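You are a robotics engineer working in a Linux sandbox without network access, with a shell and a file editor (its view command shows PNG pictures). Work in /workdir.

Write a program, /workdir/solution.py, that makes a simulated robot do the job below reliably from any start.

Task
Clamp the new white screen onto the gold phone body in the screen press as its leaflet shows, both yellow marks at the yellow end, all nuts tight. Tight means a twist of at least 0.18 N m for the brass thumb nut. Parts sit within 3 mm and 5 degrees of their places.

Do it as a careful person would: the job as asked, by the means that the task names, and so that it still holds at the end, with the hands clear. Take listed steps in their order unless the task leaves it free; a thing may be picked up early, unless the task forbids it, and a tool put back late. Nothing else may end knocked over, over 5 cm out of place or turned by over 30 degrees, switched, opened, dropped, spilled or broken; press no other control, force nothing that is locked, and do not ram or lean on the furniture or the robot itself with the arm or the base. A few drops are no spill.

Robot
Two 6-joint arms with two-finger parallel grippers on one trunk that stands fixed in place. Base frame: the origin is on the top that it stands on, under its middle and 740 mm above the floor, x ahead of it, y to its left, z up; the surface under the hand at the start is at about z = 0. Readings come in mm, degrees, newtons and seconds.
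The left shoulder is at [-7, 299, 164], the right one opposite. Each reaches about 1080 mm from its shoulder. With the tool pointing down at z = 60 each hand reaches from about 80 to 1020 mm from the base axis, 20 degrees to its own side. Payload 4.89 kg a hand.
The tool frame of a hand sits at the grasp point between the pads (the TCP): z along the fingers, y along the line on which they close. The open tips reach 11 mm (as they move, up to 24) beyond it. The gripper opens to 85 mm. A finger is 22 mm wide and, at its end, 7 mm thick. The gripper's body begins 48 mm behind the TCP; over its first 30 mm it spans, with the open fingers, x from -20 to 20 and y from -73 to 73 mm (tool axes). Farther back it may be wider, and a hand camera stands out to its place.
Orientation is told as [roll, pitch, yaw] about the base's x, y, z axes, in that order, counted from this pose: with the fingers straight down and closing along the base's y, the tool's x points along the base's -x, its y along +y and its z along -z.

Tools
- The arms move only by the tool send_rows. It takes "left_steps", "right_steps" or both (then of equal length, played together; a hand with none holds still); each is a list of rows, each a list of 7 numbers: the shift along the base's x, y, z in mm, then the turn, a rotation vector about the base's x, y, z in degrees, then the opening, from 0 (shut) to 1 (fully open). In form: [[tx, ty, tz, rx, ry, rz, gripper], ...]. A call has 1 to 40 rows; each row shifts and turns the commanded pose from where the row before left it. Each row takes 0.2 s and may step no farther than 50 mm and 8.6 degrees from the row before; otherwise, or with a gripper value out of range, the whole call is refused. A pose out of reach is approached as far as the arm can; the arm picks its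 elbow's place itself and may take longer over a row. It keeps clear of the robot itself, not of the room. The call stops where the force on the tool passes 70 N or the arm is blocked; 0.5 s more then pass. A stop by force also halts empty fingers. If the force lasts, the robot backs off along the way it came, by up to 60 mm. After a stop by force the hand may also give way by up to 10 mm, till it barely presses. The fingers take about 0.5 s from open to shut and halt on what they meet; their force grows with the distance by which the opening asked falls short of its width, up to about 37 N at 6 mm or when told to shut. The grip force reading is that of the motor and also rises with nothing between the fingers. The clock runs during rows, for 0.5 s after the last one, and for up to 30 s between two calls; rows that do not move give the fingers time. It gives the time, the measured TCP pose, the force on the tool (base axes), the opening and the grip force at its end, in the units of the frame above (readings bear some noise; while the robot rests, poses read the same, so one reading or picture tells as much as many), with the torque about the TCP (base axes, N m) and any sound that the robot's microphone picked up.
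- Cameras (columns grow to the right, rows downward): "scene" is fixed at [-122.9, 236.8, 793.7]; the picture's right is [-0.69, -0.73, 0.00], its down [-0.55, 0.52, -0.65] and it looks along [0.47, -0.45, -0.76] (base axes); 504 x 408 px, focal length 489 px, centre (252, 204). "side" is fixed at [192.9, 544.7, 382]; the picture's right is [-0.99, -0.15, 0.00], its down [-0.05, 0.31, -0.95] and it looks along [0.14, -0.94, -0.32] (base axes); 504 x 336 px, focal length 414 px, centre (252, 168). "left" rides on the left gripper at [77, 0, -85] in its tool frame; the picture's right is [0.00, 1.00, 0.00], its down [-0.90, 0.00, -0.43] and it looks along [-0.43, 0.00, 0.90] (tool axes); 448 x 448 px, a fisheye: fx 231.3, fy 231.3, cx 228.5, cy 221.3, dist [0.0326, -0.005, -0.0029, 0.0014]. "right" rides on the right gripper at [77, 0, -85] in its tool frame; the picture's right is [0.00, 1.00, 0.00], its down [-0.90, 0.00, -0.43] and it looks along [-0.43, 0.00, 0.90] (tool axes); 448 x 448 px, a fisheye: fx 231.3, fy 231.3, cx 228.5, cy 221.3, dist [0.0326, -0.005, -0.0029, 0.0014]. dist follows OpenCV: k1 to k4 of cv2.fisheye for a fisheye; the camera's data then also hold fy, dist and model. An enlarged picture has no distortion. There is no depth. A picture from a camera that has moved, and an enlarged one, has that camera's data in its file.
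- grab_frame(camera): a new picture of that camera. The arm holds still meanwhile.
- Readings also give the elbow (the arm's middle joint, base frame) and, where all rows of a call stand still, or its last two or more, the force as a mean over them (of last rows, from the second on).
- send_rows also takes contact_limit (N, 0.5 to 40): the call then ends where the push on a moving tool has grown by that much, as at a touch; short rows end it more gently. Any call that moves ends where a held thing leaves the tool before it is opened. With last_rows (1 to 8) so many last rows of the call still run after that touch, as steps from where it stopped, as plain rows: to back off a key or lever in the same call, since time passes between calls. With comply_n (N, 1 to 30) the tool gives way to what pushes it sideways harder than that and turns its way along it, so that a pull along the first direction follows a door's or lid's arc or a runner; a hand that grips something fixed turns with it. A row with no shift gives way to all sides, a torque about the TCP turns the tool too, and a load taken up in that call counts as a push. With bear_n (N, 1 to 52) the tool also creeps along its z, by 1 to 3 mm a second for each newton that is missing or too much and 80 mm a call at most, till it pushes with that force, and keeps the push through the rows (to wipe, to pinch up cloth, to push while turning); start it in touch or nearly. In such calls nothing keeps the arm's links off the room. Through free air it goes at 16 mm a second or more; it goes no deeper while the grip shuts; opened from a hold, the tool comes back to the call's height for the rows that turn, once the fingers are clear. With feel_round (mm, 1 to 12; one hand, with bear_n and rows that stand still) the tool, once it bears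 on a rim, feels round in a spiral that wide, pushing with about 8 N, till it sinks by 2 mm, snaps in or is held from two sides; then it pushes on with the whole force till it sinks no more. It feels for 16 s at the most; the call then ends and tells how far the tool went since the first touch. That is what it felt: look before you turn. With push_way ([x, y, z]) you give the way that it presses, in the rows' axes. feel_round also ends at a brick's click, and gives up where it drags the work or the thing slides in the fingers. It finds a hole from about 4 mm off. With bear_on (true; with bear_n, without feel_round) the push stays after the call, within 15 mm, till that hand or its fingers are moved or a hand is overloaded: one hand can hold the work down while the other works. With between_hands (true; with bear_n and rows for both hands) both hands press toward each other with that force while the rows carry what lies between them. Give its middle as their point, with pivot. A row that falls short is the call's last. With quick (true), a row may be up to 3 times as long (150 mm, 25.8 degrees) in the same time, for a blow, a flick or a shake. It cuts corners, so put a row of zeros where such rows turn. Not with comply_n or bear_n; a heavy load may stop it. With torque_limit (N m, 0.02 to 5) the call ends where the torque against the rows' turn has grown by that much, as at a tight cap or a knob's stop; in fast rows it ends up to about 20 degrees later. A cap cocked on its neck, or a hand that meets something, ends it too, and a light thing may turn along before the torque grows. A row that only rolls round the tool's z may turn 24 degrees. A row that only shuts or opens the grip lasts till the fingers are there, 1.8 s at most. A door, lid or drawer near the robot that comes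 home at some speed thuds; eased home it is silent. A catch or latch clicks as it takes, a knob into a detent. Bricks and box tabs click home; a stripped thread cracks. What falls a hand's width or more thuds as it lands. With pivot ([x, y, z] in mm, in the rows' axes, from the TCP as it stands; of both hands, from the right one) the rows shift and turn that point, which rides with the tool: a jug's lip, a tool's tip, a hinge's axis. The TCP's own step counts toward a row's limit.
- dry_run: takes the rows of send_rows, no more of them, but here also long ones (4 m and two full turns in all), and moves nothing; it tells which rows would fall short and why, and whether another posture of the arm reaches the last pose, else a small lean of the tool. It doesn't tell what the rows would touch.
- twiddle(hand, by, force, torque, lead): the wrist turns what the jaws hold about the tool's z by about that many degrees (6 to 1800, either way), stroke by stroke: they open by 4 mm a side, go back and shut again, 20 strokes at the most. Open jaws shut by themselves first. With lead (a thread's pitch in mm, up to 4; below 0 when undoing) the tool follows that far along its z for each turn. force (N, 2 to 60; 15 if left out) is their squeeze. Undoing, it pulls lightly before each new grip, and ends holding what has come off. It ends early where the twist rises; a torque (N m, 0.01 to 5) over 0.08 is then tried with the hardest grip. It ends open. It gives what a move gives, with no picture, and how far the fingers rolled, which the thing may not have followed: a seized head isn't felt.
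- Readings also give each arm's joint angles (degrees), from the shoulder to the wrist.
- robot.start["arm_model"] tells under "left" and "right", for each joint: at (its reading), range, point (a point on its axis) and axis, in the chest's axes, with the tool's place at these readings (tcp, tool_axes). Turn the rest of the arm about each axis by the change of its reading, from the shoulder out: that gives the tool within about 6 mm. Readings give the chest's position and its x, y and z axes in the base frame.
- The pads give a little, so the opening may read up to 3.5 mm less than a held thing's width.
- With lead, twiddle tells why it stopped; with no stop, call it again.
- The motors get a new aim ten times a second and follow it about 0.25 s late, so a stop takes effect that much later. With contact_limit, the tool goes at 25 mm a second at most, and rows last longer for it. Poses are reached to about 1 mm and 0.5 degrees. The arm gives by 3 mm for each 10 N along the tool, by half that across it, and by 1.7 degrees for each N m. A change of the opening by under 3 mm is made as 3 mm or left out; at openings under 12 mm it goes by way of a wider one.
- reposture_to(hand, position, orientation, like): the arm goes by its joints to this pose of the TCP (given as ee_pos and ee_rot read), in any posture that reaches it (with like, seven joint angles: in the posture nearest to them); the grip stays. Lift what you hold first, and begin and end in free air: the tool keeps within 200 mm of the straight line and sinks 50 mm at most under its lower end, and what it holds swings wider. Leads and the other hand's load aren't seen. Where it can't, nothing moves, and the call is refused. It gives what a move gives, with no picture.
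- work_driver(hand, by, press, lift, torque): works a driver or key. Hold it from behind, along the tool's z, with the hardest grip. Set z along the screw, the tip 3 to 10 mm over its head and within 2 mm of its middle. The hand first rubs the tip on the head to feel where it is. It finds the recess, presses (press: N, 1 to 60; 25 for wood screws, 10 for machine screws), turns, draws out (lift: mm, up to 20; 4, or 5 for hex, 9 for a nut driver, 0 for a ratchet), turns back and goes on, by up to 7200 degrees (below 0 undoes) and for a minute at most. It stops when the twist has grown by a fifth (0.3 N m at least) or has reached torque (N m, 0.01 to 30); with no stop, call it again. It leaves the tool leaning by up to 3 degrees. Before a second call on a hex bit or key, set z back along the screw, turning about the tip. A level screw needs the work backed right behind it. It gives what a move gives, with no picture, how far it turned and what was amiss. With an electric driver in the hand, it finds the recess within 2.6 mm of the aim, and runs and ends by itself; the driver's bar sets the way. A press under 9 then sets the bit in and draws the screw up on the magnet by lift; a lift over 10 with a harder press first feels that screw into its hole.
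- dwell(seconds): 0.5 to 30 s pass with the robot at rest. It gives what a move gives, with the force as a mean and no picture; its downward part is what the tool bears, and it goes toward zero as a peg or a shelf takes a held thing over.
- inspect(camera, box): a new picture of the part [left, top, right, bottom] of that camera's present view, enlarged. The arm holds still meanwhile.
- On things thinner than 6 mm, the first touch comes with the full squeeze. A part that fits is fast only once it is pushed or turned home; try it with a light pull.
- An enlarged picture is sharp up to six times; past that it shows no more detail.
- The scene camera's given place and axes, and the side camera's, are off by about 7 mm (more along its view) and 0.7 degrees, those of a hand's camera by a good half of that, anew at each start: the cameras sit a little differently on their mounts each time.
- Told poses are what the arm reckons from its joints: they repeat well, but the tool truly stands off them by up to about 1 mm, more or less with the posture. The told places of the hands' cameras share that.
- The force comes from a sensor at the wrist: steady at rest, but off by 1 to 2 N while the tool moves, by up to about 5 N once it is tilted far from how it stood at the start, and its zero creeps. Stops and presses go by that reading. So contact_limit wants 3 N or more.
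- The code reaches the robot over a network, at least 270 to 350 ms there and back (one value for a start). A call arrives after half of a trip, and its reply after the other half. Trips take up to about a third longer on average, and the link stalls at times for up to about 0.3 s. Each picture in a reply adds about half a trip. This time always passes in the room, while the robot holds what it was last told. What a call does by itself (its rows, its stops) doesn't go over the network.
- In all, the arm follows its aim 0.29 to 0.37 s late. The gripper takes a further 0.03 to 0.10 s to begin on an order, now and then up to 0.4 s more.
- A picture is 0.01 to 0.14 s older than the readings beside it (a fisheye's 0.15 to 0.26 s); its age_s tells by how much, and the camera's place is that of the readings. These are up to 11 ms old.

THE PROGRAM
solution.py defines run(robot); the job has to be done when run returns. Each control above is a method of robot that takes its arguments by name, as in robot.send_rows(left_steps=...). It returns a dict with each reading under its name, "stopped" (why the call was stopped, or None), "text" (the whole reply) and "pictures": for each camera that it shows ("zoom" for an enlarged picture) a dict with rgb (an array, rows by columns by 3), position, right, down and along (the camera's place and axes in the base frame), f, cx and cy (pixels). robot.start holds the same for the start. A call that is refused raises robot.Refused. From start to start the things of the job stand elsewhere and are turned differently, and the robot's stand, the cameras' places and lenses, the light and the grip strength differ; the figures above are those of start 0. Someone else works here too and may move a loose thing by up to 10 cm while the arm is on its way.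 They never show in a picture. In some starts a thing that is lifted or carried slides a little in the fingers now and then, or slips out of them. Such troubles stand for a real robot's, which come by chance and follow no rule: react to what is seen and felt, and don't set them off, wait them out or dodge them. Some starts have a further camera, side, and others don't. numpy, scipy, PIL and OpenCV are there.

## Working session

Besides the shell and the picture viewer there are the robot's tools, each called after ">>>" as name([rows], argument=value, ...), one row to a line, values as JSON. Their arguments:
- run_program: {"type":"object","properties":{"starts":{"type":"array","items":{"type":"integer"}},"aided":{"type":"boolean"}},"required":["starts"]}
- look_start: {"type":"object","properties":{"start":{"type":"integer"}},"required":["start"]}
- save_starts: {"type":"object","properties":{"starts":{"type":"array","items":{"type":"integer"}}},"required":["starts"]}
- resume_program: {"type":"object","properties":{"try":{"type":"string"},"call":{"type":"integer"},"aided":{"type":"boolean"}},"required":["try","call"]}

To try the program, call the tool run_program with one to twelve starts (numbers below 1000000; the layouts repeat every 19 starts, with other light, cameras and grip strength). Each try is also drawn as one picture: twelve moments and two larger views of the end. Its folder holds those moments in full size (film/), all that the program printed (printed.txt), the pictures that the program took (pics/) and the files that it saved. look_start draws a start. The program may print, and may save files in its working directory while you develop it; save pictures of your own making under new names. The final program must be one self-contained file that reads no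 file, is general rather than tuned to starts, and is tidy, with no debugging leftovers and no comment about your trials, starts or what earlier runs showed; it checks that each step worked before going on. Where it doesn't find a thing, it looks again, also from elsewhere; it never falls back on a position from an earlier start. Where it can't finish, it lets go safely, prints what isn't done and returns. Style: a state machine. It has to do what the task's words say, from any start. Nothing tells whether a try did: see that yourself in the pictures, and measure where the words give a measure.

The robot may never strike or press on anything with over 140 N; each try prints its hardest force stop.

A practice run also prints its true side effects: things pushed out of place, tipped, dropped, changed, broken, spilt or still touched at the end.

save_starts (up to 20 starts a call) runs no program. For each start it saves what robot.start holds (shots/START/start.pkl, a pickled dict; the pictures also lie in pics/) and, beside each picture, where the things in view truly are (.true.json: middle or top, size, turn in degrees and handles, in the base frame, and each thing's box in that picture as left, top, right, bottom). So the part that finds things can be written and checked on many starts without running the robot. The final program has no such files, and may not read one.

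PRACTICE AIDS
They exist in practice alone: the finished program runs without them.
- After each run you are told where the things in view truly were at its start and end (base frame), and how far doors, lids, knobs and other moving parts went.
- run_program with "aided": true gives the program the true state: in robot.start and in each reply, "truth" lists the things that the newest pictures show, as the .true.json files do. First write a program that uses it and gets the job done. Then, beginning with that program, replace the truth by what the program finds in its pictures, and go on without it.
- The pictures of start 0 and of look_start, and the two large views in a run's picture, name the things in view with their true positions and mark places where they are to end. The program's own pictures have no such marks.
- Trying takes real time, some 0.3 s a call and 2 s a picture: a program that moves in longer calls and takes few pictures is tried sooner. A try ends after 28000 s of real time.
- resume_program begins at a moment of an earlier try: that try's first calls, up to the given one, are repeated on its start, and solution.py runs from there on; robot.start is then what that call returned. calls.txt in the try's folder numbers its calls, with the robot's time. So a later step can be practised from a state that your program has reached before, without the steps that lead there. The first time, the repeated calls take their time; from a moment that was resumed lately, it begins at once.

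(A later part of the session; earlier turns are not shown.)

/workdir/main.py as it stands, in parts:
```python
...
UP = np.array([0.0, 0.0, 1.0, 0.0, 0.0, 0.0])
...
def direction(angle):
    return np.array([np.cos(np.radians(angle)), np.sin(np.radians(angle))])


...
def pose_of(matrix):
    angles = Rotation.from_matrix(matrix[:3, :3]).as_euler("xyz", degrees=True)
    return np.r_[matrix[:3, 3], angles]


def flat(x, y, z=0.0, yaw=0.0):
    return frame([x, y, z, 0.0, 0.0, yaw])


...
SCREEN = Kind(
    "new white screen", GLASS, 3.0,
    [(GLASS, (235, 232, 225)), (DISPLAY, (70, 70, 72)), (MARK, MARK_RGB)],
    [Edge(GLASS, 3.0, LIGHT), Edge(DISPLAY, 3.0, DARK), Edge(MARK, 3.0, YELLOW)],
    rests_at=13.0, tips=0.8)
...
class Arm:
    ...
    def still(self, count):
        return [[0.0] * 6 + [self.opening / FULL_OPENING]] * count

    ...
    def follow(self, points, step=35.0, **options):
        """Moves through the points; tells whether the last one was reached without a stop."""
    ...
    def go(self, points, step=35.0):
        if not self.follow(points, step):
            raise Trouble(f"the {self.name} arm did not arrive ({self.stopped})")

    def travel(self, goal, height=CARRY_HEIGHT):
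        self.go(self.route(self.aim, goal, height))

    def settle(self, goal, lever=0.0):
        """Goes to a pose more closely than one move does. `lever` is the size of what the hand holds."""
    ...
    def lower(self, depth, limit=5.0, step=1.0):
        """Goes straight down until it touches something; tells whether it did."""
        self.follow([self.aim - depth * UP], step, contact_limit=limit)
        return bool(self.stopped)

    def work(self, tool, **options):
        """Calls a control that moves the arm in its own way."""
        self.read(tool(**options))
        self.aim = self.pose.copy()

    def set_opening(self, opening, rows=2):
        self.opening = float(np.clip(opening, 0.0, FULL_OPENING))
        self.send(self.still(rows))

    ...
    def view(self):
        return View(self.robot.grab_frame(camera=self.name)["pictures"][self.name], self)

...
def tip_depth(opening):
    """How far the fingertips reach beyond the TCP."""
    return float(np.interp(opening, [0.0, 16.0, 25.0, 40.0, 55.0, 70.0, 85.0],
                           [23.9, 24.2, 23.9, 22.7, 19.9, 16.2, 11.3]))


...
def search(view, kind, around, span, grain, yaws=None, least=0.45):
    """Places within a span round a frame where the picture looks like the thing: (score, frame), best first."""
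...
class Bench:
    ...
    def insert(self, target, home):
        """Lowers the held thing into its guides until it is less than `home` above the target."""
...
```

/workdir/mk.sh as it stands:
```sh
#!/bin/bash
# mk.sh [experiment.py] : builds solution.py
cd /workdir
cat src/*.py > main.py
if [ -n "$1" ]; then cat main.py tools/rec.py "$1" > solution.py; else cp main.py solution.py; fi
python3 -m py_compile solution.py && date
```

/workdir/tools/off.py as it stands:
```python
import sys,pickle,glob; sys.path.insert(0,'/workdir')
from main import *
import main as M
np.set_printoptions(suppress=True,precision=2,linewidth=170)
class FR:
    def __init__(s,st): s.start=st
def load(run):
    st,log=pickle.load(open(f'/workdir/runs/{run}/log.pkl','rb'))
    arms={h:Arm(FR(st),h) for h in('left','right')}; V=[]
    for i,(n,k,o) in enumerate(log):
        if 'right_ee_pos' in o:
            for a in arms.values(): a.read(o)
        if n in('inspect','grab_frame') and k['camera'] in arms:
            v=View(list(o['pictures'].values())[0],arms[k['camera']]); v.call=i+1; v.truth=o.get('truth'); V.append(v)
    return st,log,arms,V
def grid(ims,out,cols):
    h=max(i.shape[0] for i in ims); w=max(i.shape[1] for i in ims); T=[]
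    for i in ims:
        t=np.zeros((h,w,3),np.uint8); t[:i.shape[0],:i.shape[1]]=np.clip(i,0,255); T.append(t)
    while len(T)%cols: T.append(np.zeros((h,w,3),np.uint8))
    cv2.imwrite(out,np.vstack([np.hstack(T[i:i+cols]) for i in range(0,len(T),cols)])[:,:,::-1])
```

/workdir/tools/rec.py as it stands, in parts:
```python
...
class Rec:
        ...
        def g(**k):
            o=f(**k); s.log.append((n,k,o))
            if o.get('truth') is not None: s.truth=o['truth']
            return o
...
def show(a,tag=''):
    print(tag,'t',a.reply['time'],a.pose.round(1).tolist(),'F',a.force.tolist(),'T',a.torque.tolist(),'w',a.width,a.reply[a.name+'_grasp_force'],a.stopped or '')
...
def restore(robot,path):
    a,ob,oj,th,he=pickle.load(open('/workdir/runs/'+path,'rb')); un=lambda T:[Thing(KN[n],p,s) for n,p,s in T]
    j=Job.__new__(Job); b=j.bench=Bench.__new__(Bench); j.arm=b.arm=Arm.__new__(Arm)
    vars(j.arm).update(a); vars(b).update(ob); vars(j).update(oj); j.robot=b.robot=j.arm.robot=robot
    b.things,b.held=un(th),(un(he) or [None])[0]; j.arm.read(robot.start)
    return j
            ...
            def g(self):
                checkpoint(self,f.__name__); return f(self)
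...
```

View /workdir/pics/m.png

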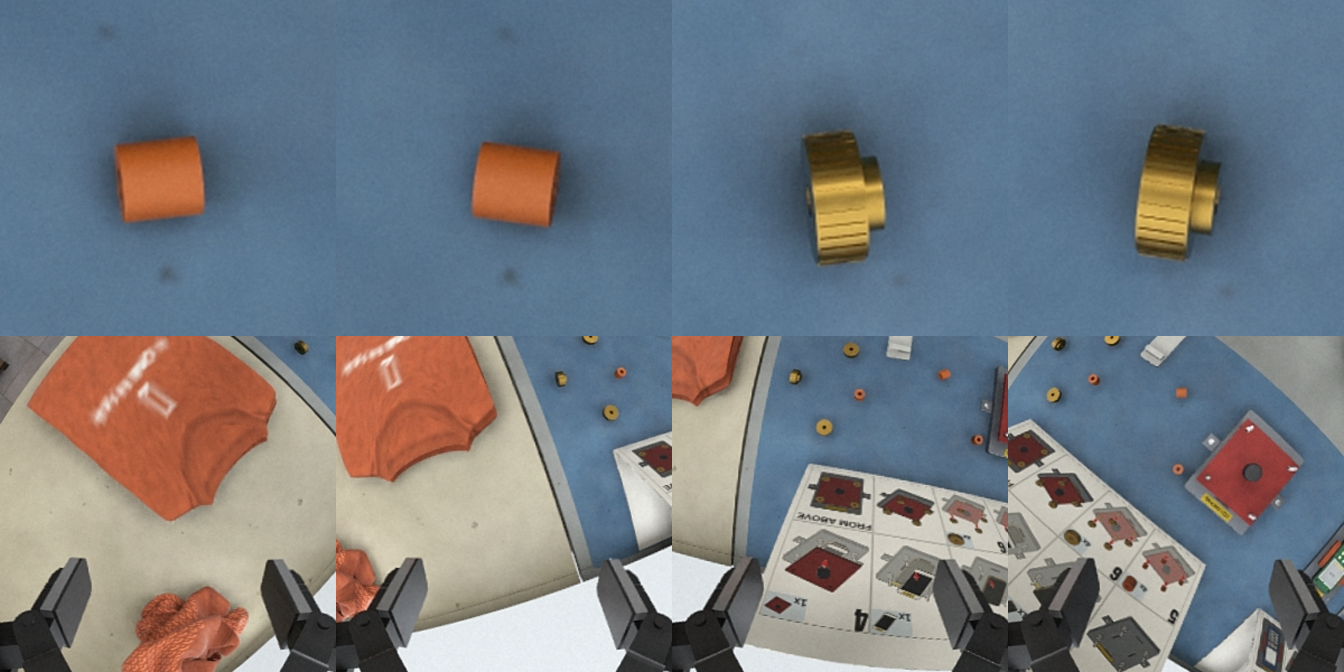

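```bash
cd /workdir && cat > /tmp/e.py <<'E'
def exp(robot):
    j=restore(robot,'019_start3/cp_116.pkl'); a=j.arm; a.aim=a.pose.copy(); b=j.bench
    for op,xy,top in ((68,(296,-270),0),(68,(296,-270),0),(59,(296,-270),0),(0,(200,-100),0),(71,(150,-70),0),(0,(356,-40+50),14),(0,(356,-40-50),14)):
        a.opening=op; g=np.r_[xy,top+tip_depth(op)+4,0,0,0]
        if np.hypot(*(a.aim[:2]-xy))>3: a.travel(g,100)
        else: a.go([g],10)
        t=a.lower(9,3,0.5); print(op,xy,t,round(a.pose[2]-tip_depth(a.width)-top,2),a.force)
        a.work(robot.send_rows,right_steps=a.still(6),bear_n=4.0); print('    bear',round(a.pose[2]-tip_depth(a.width)-top,2),a.force)
        a.go([a.aim+5*UP])
E
./mk.sh /tmp/e.py
```

```text
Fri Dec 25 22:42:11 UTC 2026
```

>>> resume_program(try="019_start3", call=134, aided=true)

```text
start 3: the program ran to its end; ended at 345 s after 28 calls; force stops 0; side effects: none; picture: runs/024_start3/film.png
truly, at the start (base frame, mm): gold phone body middle [151.0, -71.0, 4.0], turned 74.0 degrees; new white screen middle [296.0, -270.0, 15.0], turned -90.0 degrees; red pressure plate middle [439.0, -228.0, 17.0], turned 10.0 degrees; orange buffer middle [414.0, -355.0, 8.0], turned 160.0 degrees; orange buffer middle [88.0, -225.0, 8.0], turned 103.0 degrees; orange buffer middle [246.0, -464.0, 8.0], turned 113.0 degrees; orange buffer middle [217.0, -153.0, 8.0], turned 177.0 degrees; brass thumb nut middle [469.0, -335.0, 7.0], turned 66.0 degrees; brass thumb nut middle [345.0, -431.0, 7.0], turned 89.0 degrees; brass thumb nut middle [309.0, -361.0, 7.0], turned 98.0 degrees; brass thumb nut middle [452.0, -398.0, 7.0], turned 111.0 degrees; screen press leaflet middle [619.0, -195.0, 133.0], turned -90.0 degrees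; rear housing middle [356.0, 220.0, 14.0], turned -90.0 degrees; folded orange t-shirt middle [270.0, -712.0, 29.0], turned -89.0 degrees; folded orange t-shirt middle [277.0, -709.0, 9.0], turned -91.0 degrees; screen rest middle [296.0, -270.0, 7.0], turned -90.0 degrees
truly, at the end (base frame, mm): gold phone body middle [357.0, -40.0, 18.0], turned -90.0 degrees; new white screen middle [200.0, -100.0, 2.0], turned -90.0 degrees; red pressure plate middle [439.0, -228.0, 17.0], turned 10.0 degrees; orange buffer middle [414.0, -355.0, 8.0], turned 160.0 degrees; orange buffer middle [88.0, -225.0, 8.0], turned 103.0 degrees; orange buffer middle [246.0, -464.0, 8.0], turned 113.0 degrees; orange buffer middle [217.0, -153.0, 8.0], turned 177.0 degrees; brass thumb nut middle [469.0, -335.0, 7.0], turned 66.0 degrees; brass thumb nut middle [345.0, -431.0, 7.0], turned 89.0 degrees; brass thumb nut middle [309.0, -361.0, 7.0], turned 98.0 degrees; brass thumb nut middle [452.0, -398.0, 7.0], turned 111.0 degrees; screen rest middle [296.0, -270.0, 7.0], turned -90.0 degrees; screen press leaflet middle [619.0, -195.0, 133.0], turned -90.0 degrees; rear housing middle [356.0, 220.0, 14.0], turned -90.0 degrees; bar phone leaflet middle [620.0, 365.0, 133.0], turned -90.0 degrees; number keypad middle [416.0, 505.0, 3.0], turned -90.0 degrees
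68 (296, -270) True -0.09 [0.2 0.3 1.6]
    bear -0.29 [-0.1  0.4  3.3]
68 (296, -270) True -0.09 [0.2 0.8 0.6]
    bear -0.29 [-0.5 -0.2  3.5]
59 (296, -270) True -0.26 [0.6 0.5 0.5]
    bear -0.36 [-0.4 -0.4  3.4]
0 (200, -100) True -0.04 [0.5 0.9 0.6]
    bear -0.14 [0.1 0.1 3.4]
71 (150, -70) True 2.82 [-0.3  0.5  1.2]
    bear 2.25 [-0.4  0.3  5.4]
0 (356, 10) True -0.7 [0.7 0.4 1.1]
    bear -0.8 [0.1 0.2 3.7]
0 (356, -90) True -0.6 [0.7 0.3 0.6]
    bear -0.6 [-0.3  0.   3.6]
```

```bash
cd /workdir && cat > /tmp/e.py <<'E'
def exp(robot):
    j=restore(robot,'019_start3/cp_116.pkl'); a=j.arm; a.aim=a.pose.copy(); b=j.bench
    def tr(): 
        t=[t for t in robot.truth if t['name']=='new white screen'][0]; print('       ',t['centre'],t['yaw'],t['tilt'],t['foot_top_z']); return t
    a.opening=85; a.travel(np.r_[200,-100,120,0,0,0],100); a.view(); t=tr()
    for mode,dz in (('plain',-0.0),('bear',4),('bear',10),('plain',1.0),('plain',-1.0)):
        a.opening=62; g=np.r_[t['centre'][:2],tip_depth(62)+3,0,0,t['yaw']+90]
        a.travel(g,40); a.lower(7,3,0.5); z0=a.pose[2]-tip_depth(a.width); print(mode,dz,'floor',round(z0,2))
        if mode=='plain':
            a.settle(np.r_[g[:2],z0+tip_depth(54.7)+dz,g[3:]]); a.set_opening(45.7,3)
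        else:
            rows=a.still(3)
            for o in (59,56,53,50,45.7,45.7): a.opening=o; rows+=a.still(1)
            a.work(robot.send_rows,right_steps=rows,bear_n=float(dz))
        show(a,'  closed'); tr()
        a.follow([a.aim+15*UP],5); show(a,'  lifted'); tr()
        a.follow([a.aim+[20,0,0,0,0,0],a.aim],35); tr()
        a.lower(18,4,1); a.set_opening(64,3); a.go([a.aim+10*UP]); t=tr()
E
./mk.sh /tmp/e.py; tail -2 runs/024_start3/calls.txt | cut -c1-200
```

```text
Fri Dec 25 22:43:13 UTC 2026
161 343.7 s send_rows
162 345.1 s send_rows
```

>>> resume_program(try="024_start3", call=162, aided=true)

```text
start 3: the program ran to its end; ended at 443 s after 48 calls; force stops 0; side effects: none; picture: runs/025_start3/film.png
truly, at the start (base frame, mm): gold phone body middle [151.0, -71.0, 4.0], turned 74.0 degrees; new white screen middle [296.0, -270.0, 15.0], turned -90.0 degrees; red pressure plate middle [439.0, -228.0, 17.0], turned 10.0 degrees; orange buffer middle [414.0, -355.0, 8.0], turned 160.0 degrees; orange buffer middle [88.0, -225.0, 8.0], turned 103.0 degrees; orange buffer middle [246.0, -464.0, 8.0], turned 113.0 degrees; orange buffer middle [217.0, -153.0, 8.0], turned 177.0 degrees; brass thumb nut middle [469.0, -335.0, 7.0], turned 66.0 degrees; brass thumb nut middle [345.0, -431.0, 7.0], turned 89.0 degrees; brass thumb nut middle [309.0, -361.0, 7.0], turned 98.0 degrees; brass thumb nut middle [452.0, -398.0, 7.0], turned 111.0 degrees; screen press leaflet middle [619.0, -195.0, 133.0], turned -90.0 degrees; rear housing middle [356.0, 220.0, 14.0], turned -90.0 degrees; folded orange t-shirt middle [270.0, -712.0, 29.0], turned -89.0 degrees; folded orange t-shirt middle [277.0, -709.0, 9.0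], turned -91.0 degrees; screen rest middle [296.0, -270.0, 7.0], turned -90.0 degrees
truly, at the end (base frame, mm): gold phone body middle [357.0, -39.0, 18.0], turned -90.0 degrees; new white screen middle [198.0, -95.0, 2.0], turned -90.0 degrees; red pressure plate middle [439.0, -228.0, 17.0], turned 10.0 degrees; orange buffer middle [414.0, -355.0, 8.0], turned 160.0 degrees; orange buffer middle [88.0, -225.0, 8.0], turned 103.0 degrees; orange buffer middle [246.0, -464.0, 8.0], turned 113.0 degrees; orange buffer middle [217.0, -153.0, 8.0], turned 177.0 degrees; brass thumb nut middle [469.0, -335.0, 7.0], turned 66.0 degrees; brass thumb nut middle [345.0, -431.0, 7.0], turned 89.0 degrees; brass thumb nut middle [309.0, -361.0, 7.0], turned 98.0 degrees; brass thumb nut middle [452.0, -398.0, 7.0], turned 111.0 degrees; screen rest middle [296.0, -270.0, 7.0], turned -90.0 degrees; rear housing middle [356.0, 220.0, 14.0], turned -90.0 degrees; bar phone leaflet middle [620.0, 365.0, 133.0], turned -90.0 degrees; number keypad middle [416.0, 505.0, 3.0], turned -90.0 degrees; steel inner frame middle [416.0, 345.0, 4.0], turned -90.0 degrees
        [200.0, -100.0, 2.0] -90.0 0 [0.0, 3.0]
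plain -0.0 floor -0.07
  closed t 356.4 [200.1, -99.8, 20.1, 0.0, 0.0, 0.3] F [0.4, 1.0, 0.0] T [-0.12, 0.08, -0.02] w 55.2 36.4 
        [200.0, -100.0, 2.0] -90.0 0 [0.0, 3.0]
  lifted t 358.2 [199.8, -100.0, 34.6, 0.0, 0.0, 0.3] F [1.2, 0.2, -1.0] T [-0.01, 0.17, -0.01] w 55.2 36.4 
        [199.0, -100.0, 16.0] -90.0 0 [14.0, 18.0]
        [199.0, -100.0, 16.0] -90.0 0 [14.0, 18.0]
        [199.0, -100.0, 2.0] -90.0 0 [0.0, 3.0]
bear 4 floor -0.17
  closed t 374.8 [199.0, -99.9, 19.7, 0.0, 0.1, -0.2] F [0.0, 0.6, 4.4] T [-0.12, 0.11, -0.02] w 55.2 34.9 
        [199.0, -100.0, 2.0] -90.0 0 [0.0, 3.0]
  lifted t 376.5 [198.9, -100.1, 33.9, 0.0, 0.1, -0.2] F [0.7, 0.3, -0.9] T [-0.06, 0.11, -0.02] w 55.2 34.3 
        [199.0, -100.0, 16.0] -90.0 0 [14.0, 17.0]
        [199.0, -100.0, 16.0] -90.0 0 [14.0, 17.0]
        [199.0, -100.0, 2.0] -90.0 0 [0.0, 3.0]
bear 10 floor -0.27
  closed t 392.6 [199.2, -99.0, 19.6, 0.0, 0.1, -0.1] F [-0.6, -0.4, 9.9] T [-0.12, 0.21, 0.02] w 55.2 35.1 
        [199.0, -99.0, 2.0] -90.0 0 [0.0, 3.0]
  lifted t 394.3 [198.7, -99.7, 31.3, 0.0, 0.1, -0.1] F [1.0, 0.1, -0.9] T [-0.02, 0.15, 0.01] w 55.2 34.8 
        [199.0, -100.0, 13.0] -90.0 0 [12.0, 15.0]
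        [198.0, -99.0, 13.0] -90.0 0 [11.0, 15.0]
        [198.0, -99.0, 2.0] -90.0 0 [0.0, 3.0]
plain 1.0 floor -0.07
  closed t 410.2 [198.5, -99.2, 24.5, 0.0, -0.3, -0.1] F [-1.1, -1.3, 11.6] T [-0.03, 0.16, 0.0] w 42.4 2.2 
        [198.0, -96.0, 2.0] -90.0 0 [0.0, 3.0]
  lifted t 411.6 [198.5, -99.3, 35.5, -0.1, -0.3, -0.2] F [0.2, 0.9, -0.4] T [-0.13, 0.03, -0.03] w 45.6 0.1 stopped in row 4 (right hand): the held thing left the tool; the commanded pose is now the measured one
        [198.0, -95.0, 2.0] -90.0 0 [0.0, 3.0]
        [198.0, -95.0, 2.0] -90.0 0 [0.0, 3.0]
        [198.0, -95.0, 2.0] -90.0 0 [0.0, 3.0]
plain -1.0 floor -0.07
  closed t 432.1 [198.0, -94.8, 19.8, -0.1, -0.2, 0.4] F [0.1, -0.3, 3.5] T [-0.07, 0.1, -0.02] w 55.2 31.0 
        [198.0, -95.0, 2.0] -90.0 0 [0.0, 3.0]
  lifted t 433.8 [197.7, -94.9, 33.9, -0.1, -0.2, 0.4] F [-0.1, 0.7, -0.9] T [-0.11, -0.01, -0.01] w 55.2 31.8 
        [198.0, -95.0, 16.0] -90.0 0 [14.0, 17.0]
        [199.0, -95.0, 15.0] -90.0 0 [13.0, 17.0]
        [198.0, -95.0, 2.0] -90.0 0 [0.0, 3.0]
```

```bash
cd /workdir && cat > /tmp/a.py <<'E'
import sys; sys.path.insert(0,'/workdir/tools')
from off import *
st,log,arms,V=load('019_start8')
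vs=[v for v in V if v.lens.get('model')=='fisheye'][:4]
arm=arms['right']
for v,ang in zip(vs,(-65,-15,25,58)):
    mid=arm.base+360*direction(ang)
    f=search(v,SCREEN,flat(*mid,13,ang),300,3.5)
    print([(round(s,2),pose_of(p)[[0,1,5]].round().tolist()) for s,p in f[:4]])
grid([v.rgb for v in vs],'pics/m.png',4)
E
python3 /tmp/a.py
```

```text
[(0.67, [107.0, -1035.0, 169.0]), (0.56, [480.0, -857.0, -125.0]), (0.56, [75.0, -1139.0, -23.0]), (0.5, [530.0, -915.0, -101.0])]
[(0.76, [202.0, -280.0, 171.0]), (0.65, [220.0, -361.0, -3.0]), (0.64, [558.0, -778.0, 39.0]), (0.58, [620.0, -871.0, 27.0])]
[(0.77, [691.0, -242.0, 151.0]), (0.75, [225.0, -370.0, -5.0]), (0.75, [206.0, -279.0, 169.0]), (0.58, [662.0, -371.0, -101.0])]
[(0.66, [-12.0, 13.0, -86.0]), (0.66, [207.0, -277.0, 172.0]), (0.64, [605.0, 3.0, -86.0]), (0.52, [516.0, -41.0, -98.0])]
```

View /workdir/pics/m.png

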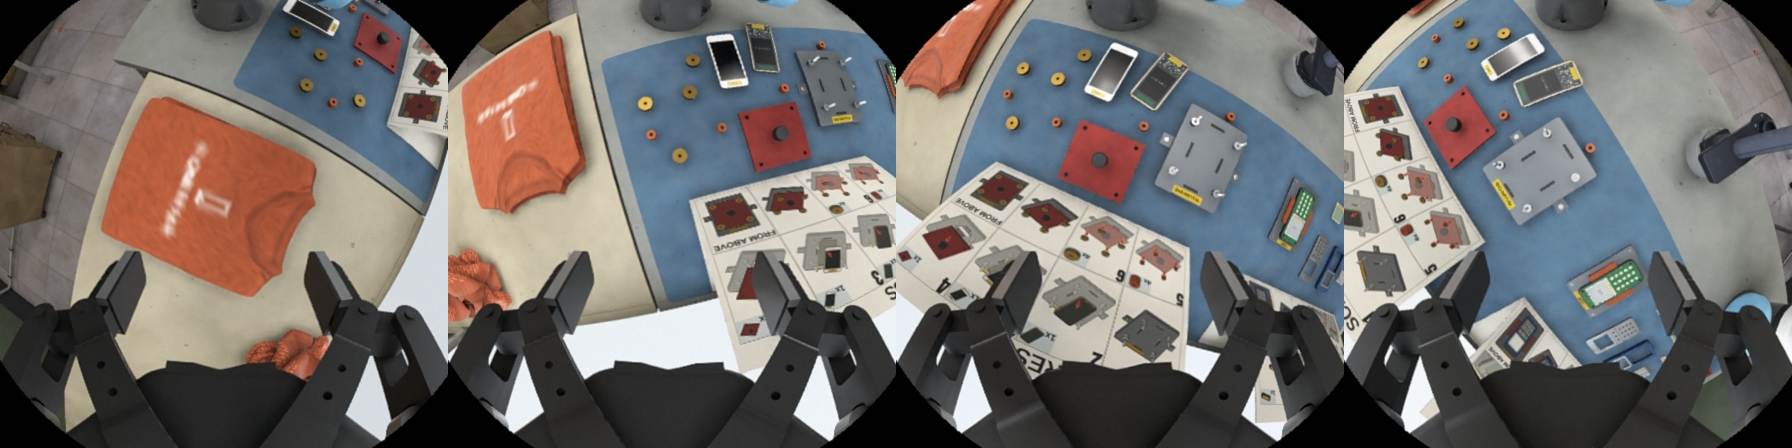

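```bash
cd /workdir && ls && wc -l src/* && cat mk.sh && cat src/10_head.py src/20_geom.py src/25_things.py
```

```text
__pycache__
main.py
mk.sh
pics
runs
shots
solution.py
src
start0
tools
   13 src/10_head.py
   53 src/20_geom.py
  134 src/25_things.py
  188 src/30_arm.py
   57 src/40_view.py
  147 src/50_see.py
   89 src/60_plan.py
  486 src/70_job.py
 1167 total
#!/bin/bash
# mk.sh [experiment.py] : builds solution.py
cd /workdir
cat src/*.py > main.py
if [ -n "$1" ]; then cat main.py tools/rec.py "$1" > solution.py; else cp main.py solution.py; fi
python3 -m py_compile solution.py && date
"""Clamps the screen onto the phone body in the screen press.

The leaflet's order is: body, screen, pressure plate, four buffers, four thumb nuts.
Lengths are in mm, angles in degrees, forces in N. A pose is the vector
[x, y, z, roll, pitch, yaw]; a frame is a 4 x 4 matrix.
"""
import itertools

import cv2
import numpy as np
from scipy.optimize import least_squares
from scipy.spatial.transform import Rotation


# ---------------------------------------------------------------- geometry

UP = np.array([0.0, 0.0, 1.0, 0.0, 0.0, 0.0])


class Trouble(Exception):
    """A step did not work out."""


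def wrap(angle):
    return (angle + 180.0) % 360.0 - 180.0


def heading(vector):
    return float(np.degrees(np.arctan2(vector[1], vector[0])))


def direction(angle):
    return np.array([np.cos(np.radians(angle)), np.sin(np.radians(angle))])


def frame(pose):
    matrix = np.eye(4)
    matrix[:3, :3] = Rotation.from_euler("xyz", pose[3:], degrees=True).as_matrix()
    matrix[:3, 3] = pose[:3]
    return matrix


def pose_of(matrix):
    angles = Rotation.from_matrix(matrix[:3, :3]).as_euler("xyz", degrees=True)
    return np.r_[matrix[:3, 3], angles]


def flat(x, y, z=0.0, yaw=0.0):
    return frame([x, y, z, 0.0, 0.0, yaw])


def yaw_of(matrix):
    return heading(matrix[:2, 0])


def tilt_of(matrix):
    return float(np.degrees(np.arccos(np.clip(matrix[2, 2], -1.0, 1.0))))


def moved(matrix, points):
    return np.asarray(points, float) @ matrix[:3, :3].T + matrix[:3, 3]


def inverse(matrix):
    return np.linalg.inv(matrix)


# ---------------------------------------------------------------- the things of the job

class Shape:
    """A level rectangle with rounded corners; a disc if the rounding is as large as it can be."""

    def __init__(self, half_x, half_y, rounding=0.0, x=0.0, y=0.0):
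        self.half = np.array([half_x, half_y])
        self.rounding = rounding
        self.middle = np.array([x, y])

    def distance(self, points):
        """Distance from the outline, below 0 inside."""
        over = np.abs(points[..., :2] - self.middle) - self.half + self.rounding
        return np.linalg.norm(np.maximum(over, 0.0), axis=-1) + np.minimum(over.max(-1), 0.0) - self.rounding

    def outline(self):
        """Points on the straight sides (of a disc: all round) and the outward normals there."""
        if self.rounding >= self.half.max():
            normals = direction(np.linspace(0.0, 360.0, 24 if self.rounding < 6.0 else 60, endpoint=False)).T
            return self.middle + self.rounding * normals, normals
        points, normals = [], []
        for axis, sign in itertools.product((0, 1), (-1.0, 1.0)):
            normal, along = sign * np.eye(2)[axis], np.eye(2)[1 - axis]
            span = self.half[1 - axis] - self.rounding - 1.2
            for offset in np.linspace(-span, span, int(0.8 * span) + 2):
                points.append(self.middle + self.half[axis] * normal + offset * along)
                normals.append(normal)
        return np.array(points), np.array(normals)


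def disc(radius, x=0.0, y=0.0):
    return Shape(radius, radius, radius, x, y)


class Edge:
    """An outline at height z, inside which the picture has more of the tone than outside (None: another colour).

    With a foot, the outline is that of a block of one colour: where the camera
    sees the block's wall, the edge in the picture lies at the height of the foot.
    """

    def __init__(self, shape, z, tone, foot=None):
        points, normals = shape.outline()
        self.points = np.c_[points, np.full(len(points), z)]
        self.normals = np.c_[normals, np.zeros(len(points))]
        self.tone = tone
        self.foot = z if foot is None else foot


class Kind:
    """What a thing looks like and how it is held.

    Its frame lies in the middle of its underside, x toward the yellow end. `face` is the height
    of what the camera sees, `blocks` are the outlines and heights of what stands in a hand's way,
    `width` is what the fingers hold and `tips` how high their ends stay.
    """

    def __init__(self, name, shape, face, paint, edges, symmetry=360.0, rests_at=0.0, blocks=None,
                 width=None, tips=1.5):
        self.name = name
        self.shape = shape
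        self.face = face
        self.paint = paint
        self.edges = edges
        self.symmetry = symmetry
        self.rests_at = rests_at
        self.blocks = blocks or [(shape, face + 1.0)]
        self.width = width or 2.0 * shape.half[1]
        self.tips = tips
        self.radius = float(np.linalg.norm(shape.half - shape.rounding) + shape.rounding)

    def corners(self, margin=0.0):
        x, y = self.shape.half + margin
        return np.array([[sx * x, sy * y, self.face] for sx in (-1, 1) for sy in (-1, 1)])


LIGHT, DARK = (0.33, 0.33, 0.33), (-0.33, -0.33, -0.33)
YELLOW, RED, GREEN = (0.3, 0.7, -1.0), (1.0, -0.5, -0.5), (-1.0, 1.0, 0.0)
NOT_WARM, NOT_RED = (-1.0, 0.0, 1.0), (-1.0, 0.5, 0.5)
GROUND_RGB, MARK_RGB, HOLE_RGB = (105, 120, 135), (220, 182, 60), (35, 35, 38)

BED_TOP = 14.0
RIB_TOP = 17.0
STUD_TOP = 57.0
THREAD_PITCH = 1.0
STUDS = np.array([[50.0, 46.0], [-50.0, -46.0], [50.0, -46.0], [-50.0, 46.0]])

BED = Shape(85.0, 64.5, 5.0)
RIBS = [Shape(2.45, 14.9, 0.8, x=x) for x in (-64.1, 64.1)] + [Shape(14.9, 2.45, 0.8, y=y) for y in (-32.1, 32.1)]
LABEL = Shape(7.0, 30.0, 0.3, x=76.55)
PRESS = Kind(
    "screen press", BED, BED_TOP,
    [(BED, (135, 135, 142)), (LABEL, (200, 168, 58)), *((rib, (60, 58, 58)) for rib in RIBS)],
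    [Edge(LABEL, BED_TOP + 0.2, YELLOW), *(Edge(rib, RIB_TOP - 0.7, DARK, foot=BED_TOP + 0.7) for rib in RIBS)],
    blocks=[(BED, BED_TOP), *((disc(7.0, *stud), STUD_TOP) for stud in STUDS)])

MARK = Shape(4.7, 13.8, 0.5, x=52.55)
CASE, INSIDE = Shape(61.0, 29.0, 8.0), Shape(58.3, 26.25, 4.0)
BATTERY, STRIP = Shape(31.7, 22.2, 0.5, x=-11.35), Shape(3.6, 16.75, 0.3, x=-51.45)
BODY = Kind(
    "gold phone body", CASE, 6.2,
    [(CASE, (225, 200, 160)), (INSIDE, (90, 88, 92)), (Shape(14.0, 25.0, x=38.0), (120, 118, 115)),
     (BATTERY, (64, 62, 60)), (STRIP, (75, 120, 85)), (MARK, MARK_RGB)],
    [Edge(INSIDE, 6.2, DARK), Edge(BATTERY, 6.2, DARK), Edge(STRIP, 6.2, GREEN), Edge(MARK, 6.2, YELLOW)],
    tips=3.3)

GLASS, DISPLAY = Shape(59.4, 27.35, 7.0), Shape(44.25, 24.35)
SCREEN = Kind(
    "new white screen", GLASS, 3.0,
    [(GLASS, (235, 232, 225)), (DISPLAY, (70, 70, 72)), (MARK, MARK_RGB)],
    [Edge(GLASS, 3.0, LIGHT), Edge(DISPLAY, 3.0, DARK), Edge(MARK, 3.0, YELLOW)],
    rests_at=13.0, tips=0.8)

REST = Kind("screen rest", Shape(55.0, 20.0), 13.0, [], [])

SHEET, KNOB, HOLES = Shape(63.9, 57.9), disc(14.0), [disc(3.88, *stud) for stud in STUDS]
PLATE = Kind(
    "red pressure plate", SHEET, 9.0,
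    [(SHEET, (165, 65, 62)), (KNOB, (85, 62, 60)), *((hole, HOLE_RGB) for hole in HOLES)],
    [Edge(SHEET, 9.0, RED), *(Edge(hole, 9.0, NOT_RED) for hole in HOLES)],
    symmetry=180.0, blocks=[(SHEET, 9.0), (KNOB, 33.0)], width=28.0, tips=12.0)

BUFFER = Kind(
    "orange buffer", disc(8.0), 16.0,
    [(disc(8.0), (205, 105, 58)), (disc(3.5), (70, 42, 35))],
    [Edge(disc(8.0), 16.0, None), Edge(disc(3.5), 16.0, NOT_WARM)], symmetry=0.0, tips=2.5)

NUT = Kind(
    "brass thumb nut", disc(12.5), 14.0,
    [(disc(12.5), (180, 140, 62)), (disc(3.2), HOLE_RGB)],
    [Edge(disc(12.75), 13.8, None), Edge(disc(3.27), 13.8, NOT_WARM)], symmetry=0.0, tips=2.5)

PARTS = (BODY, SCREEN, PLATE, BUFFER, NUT)
```

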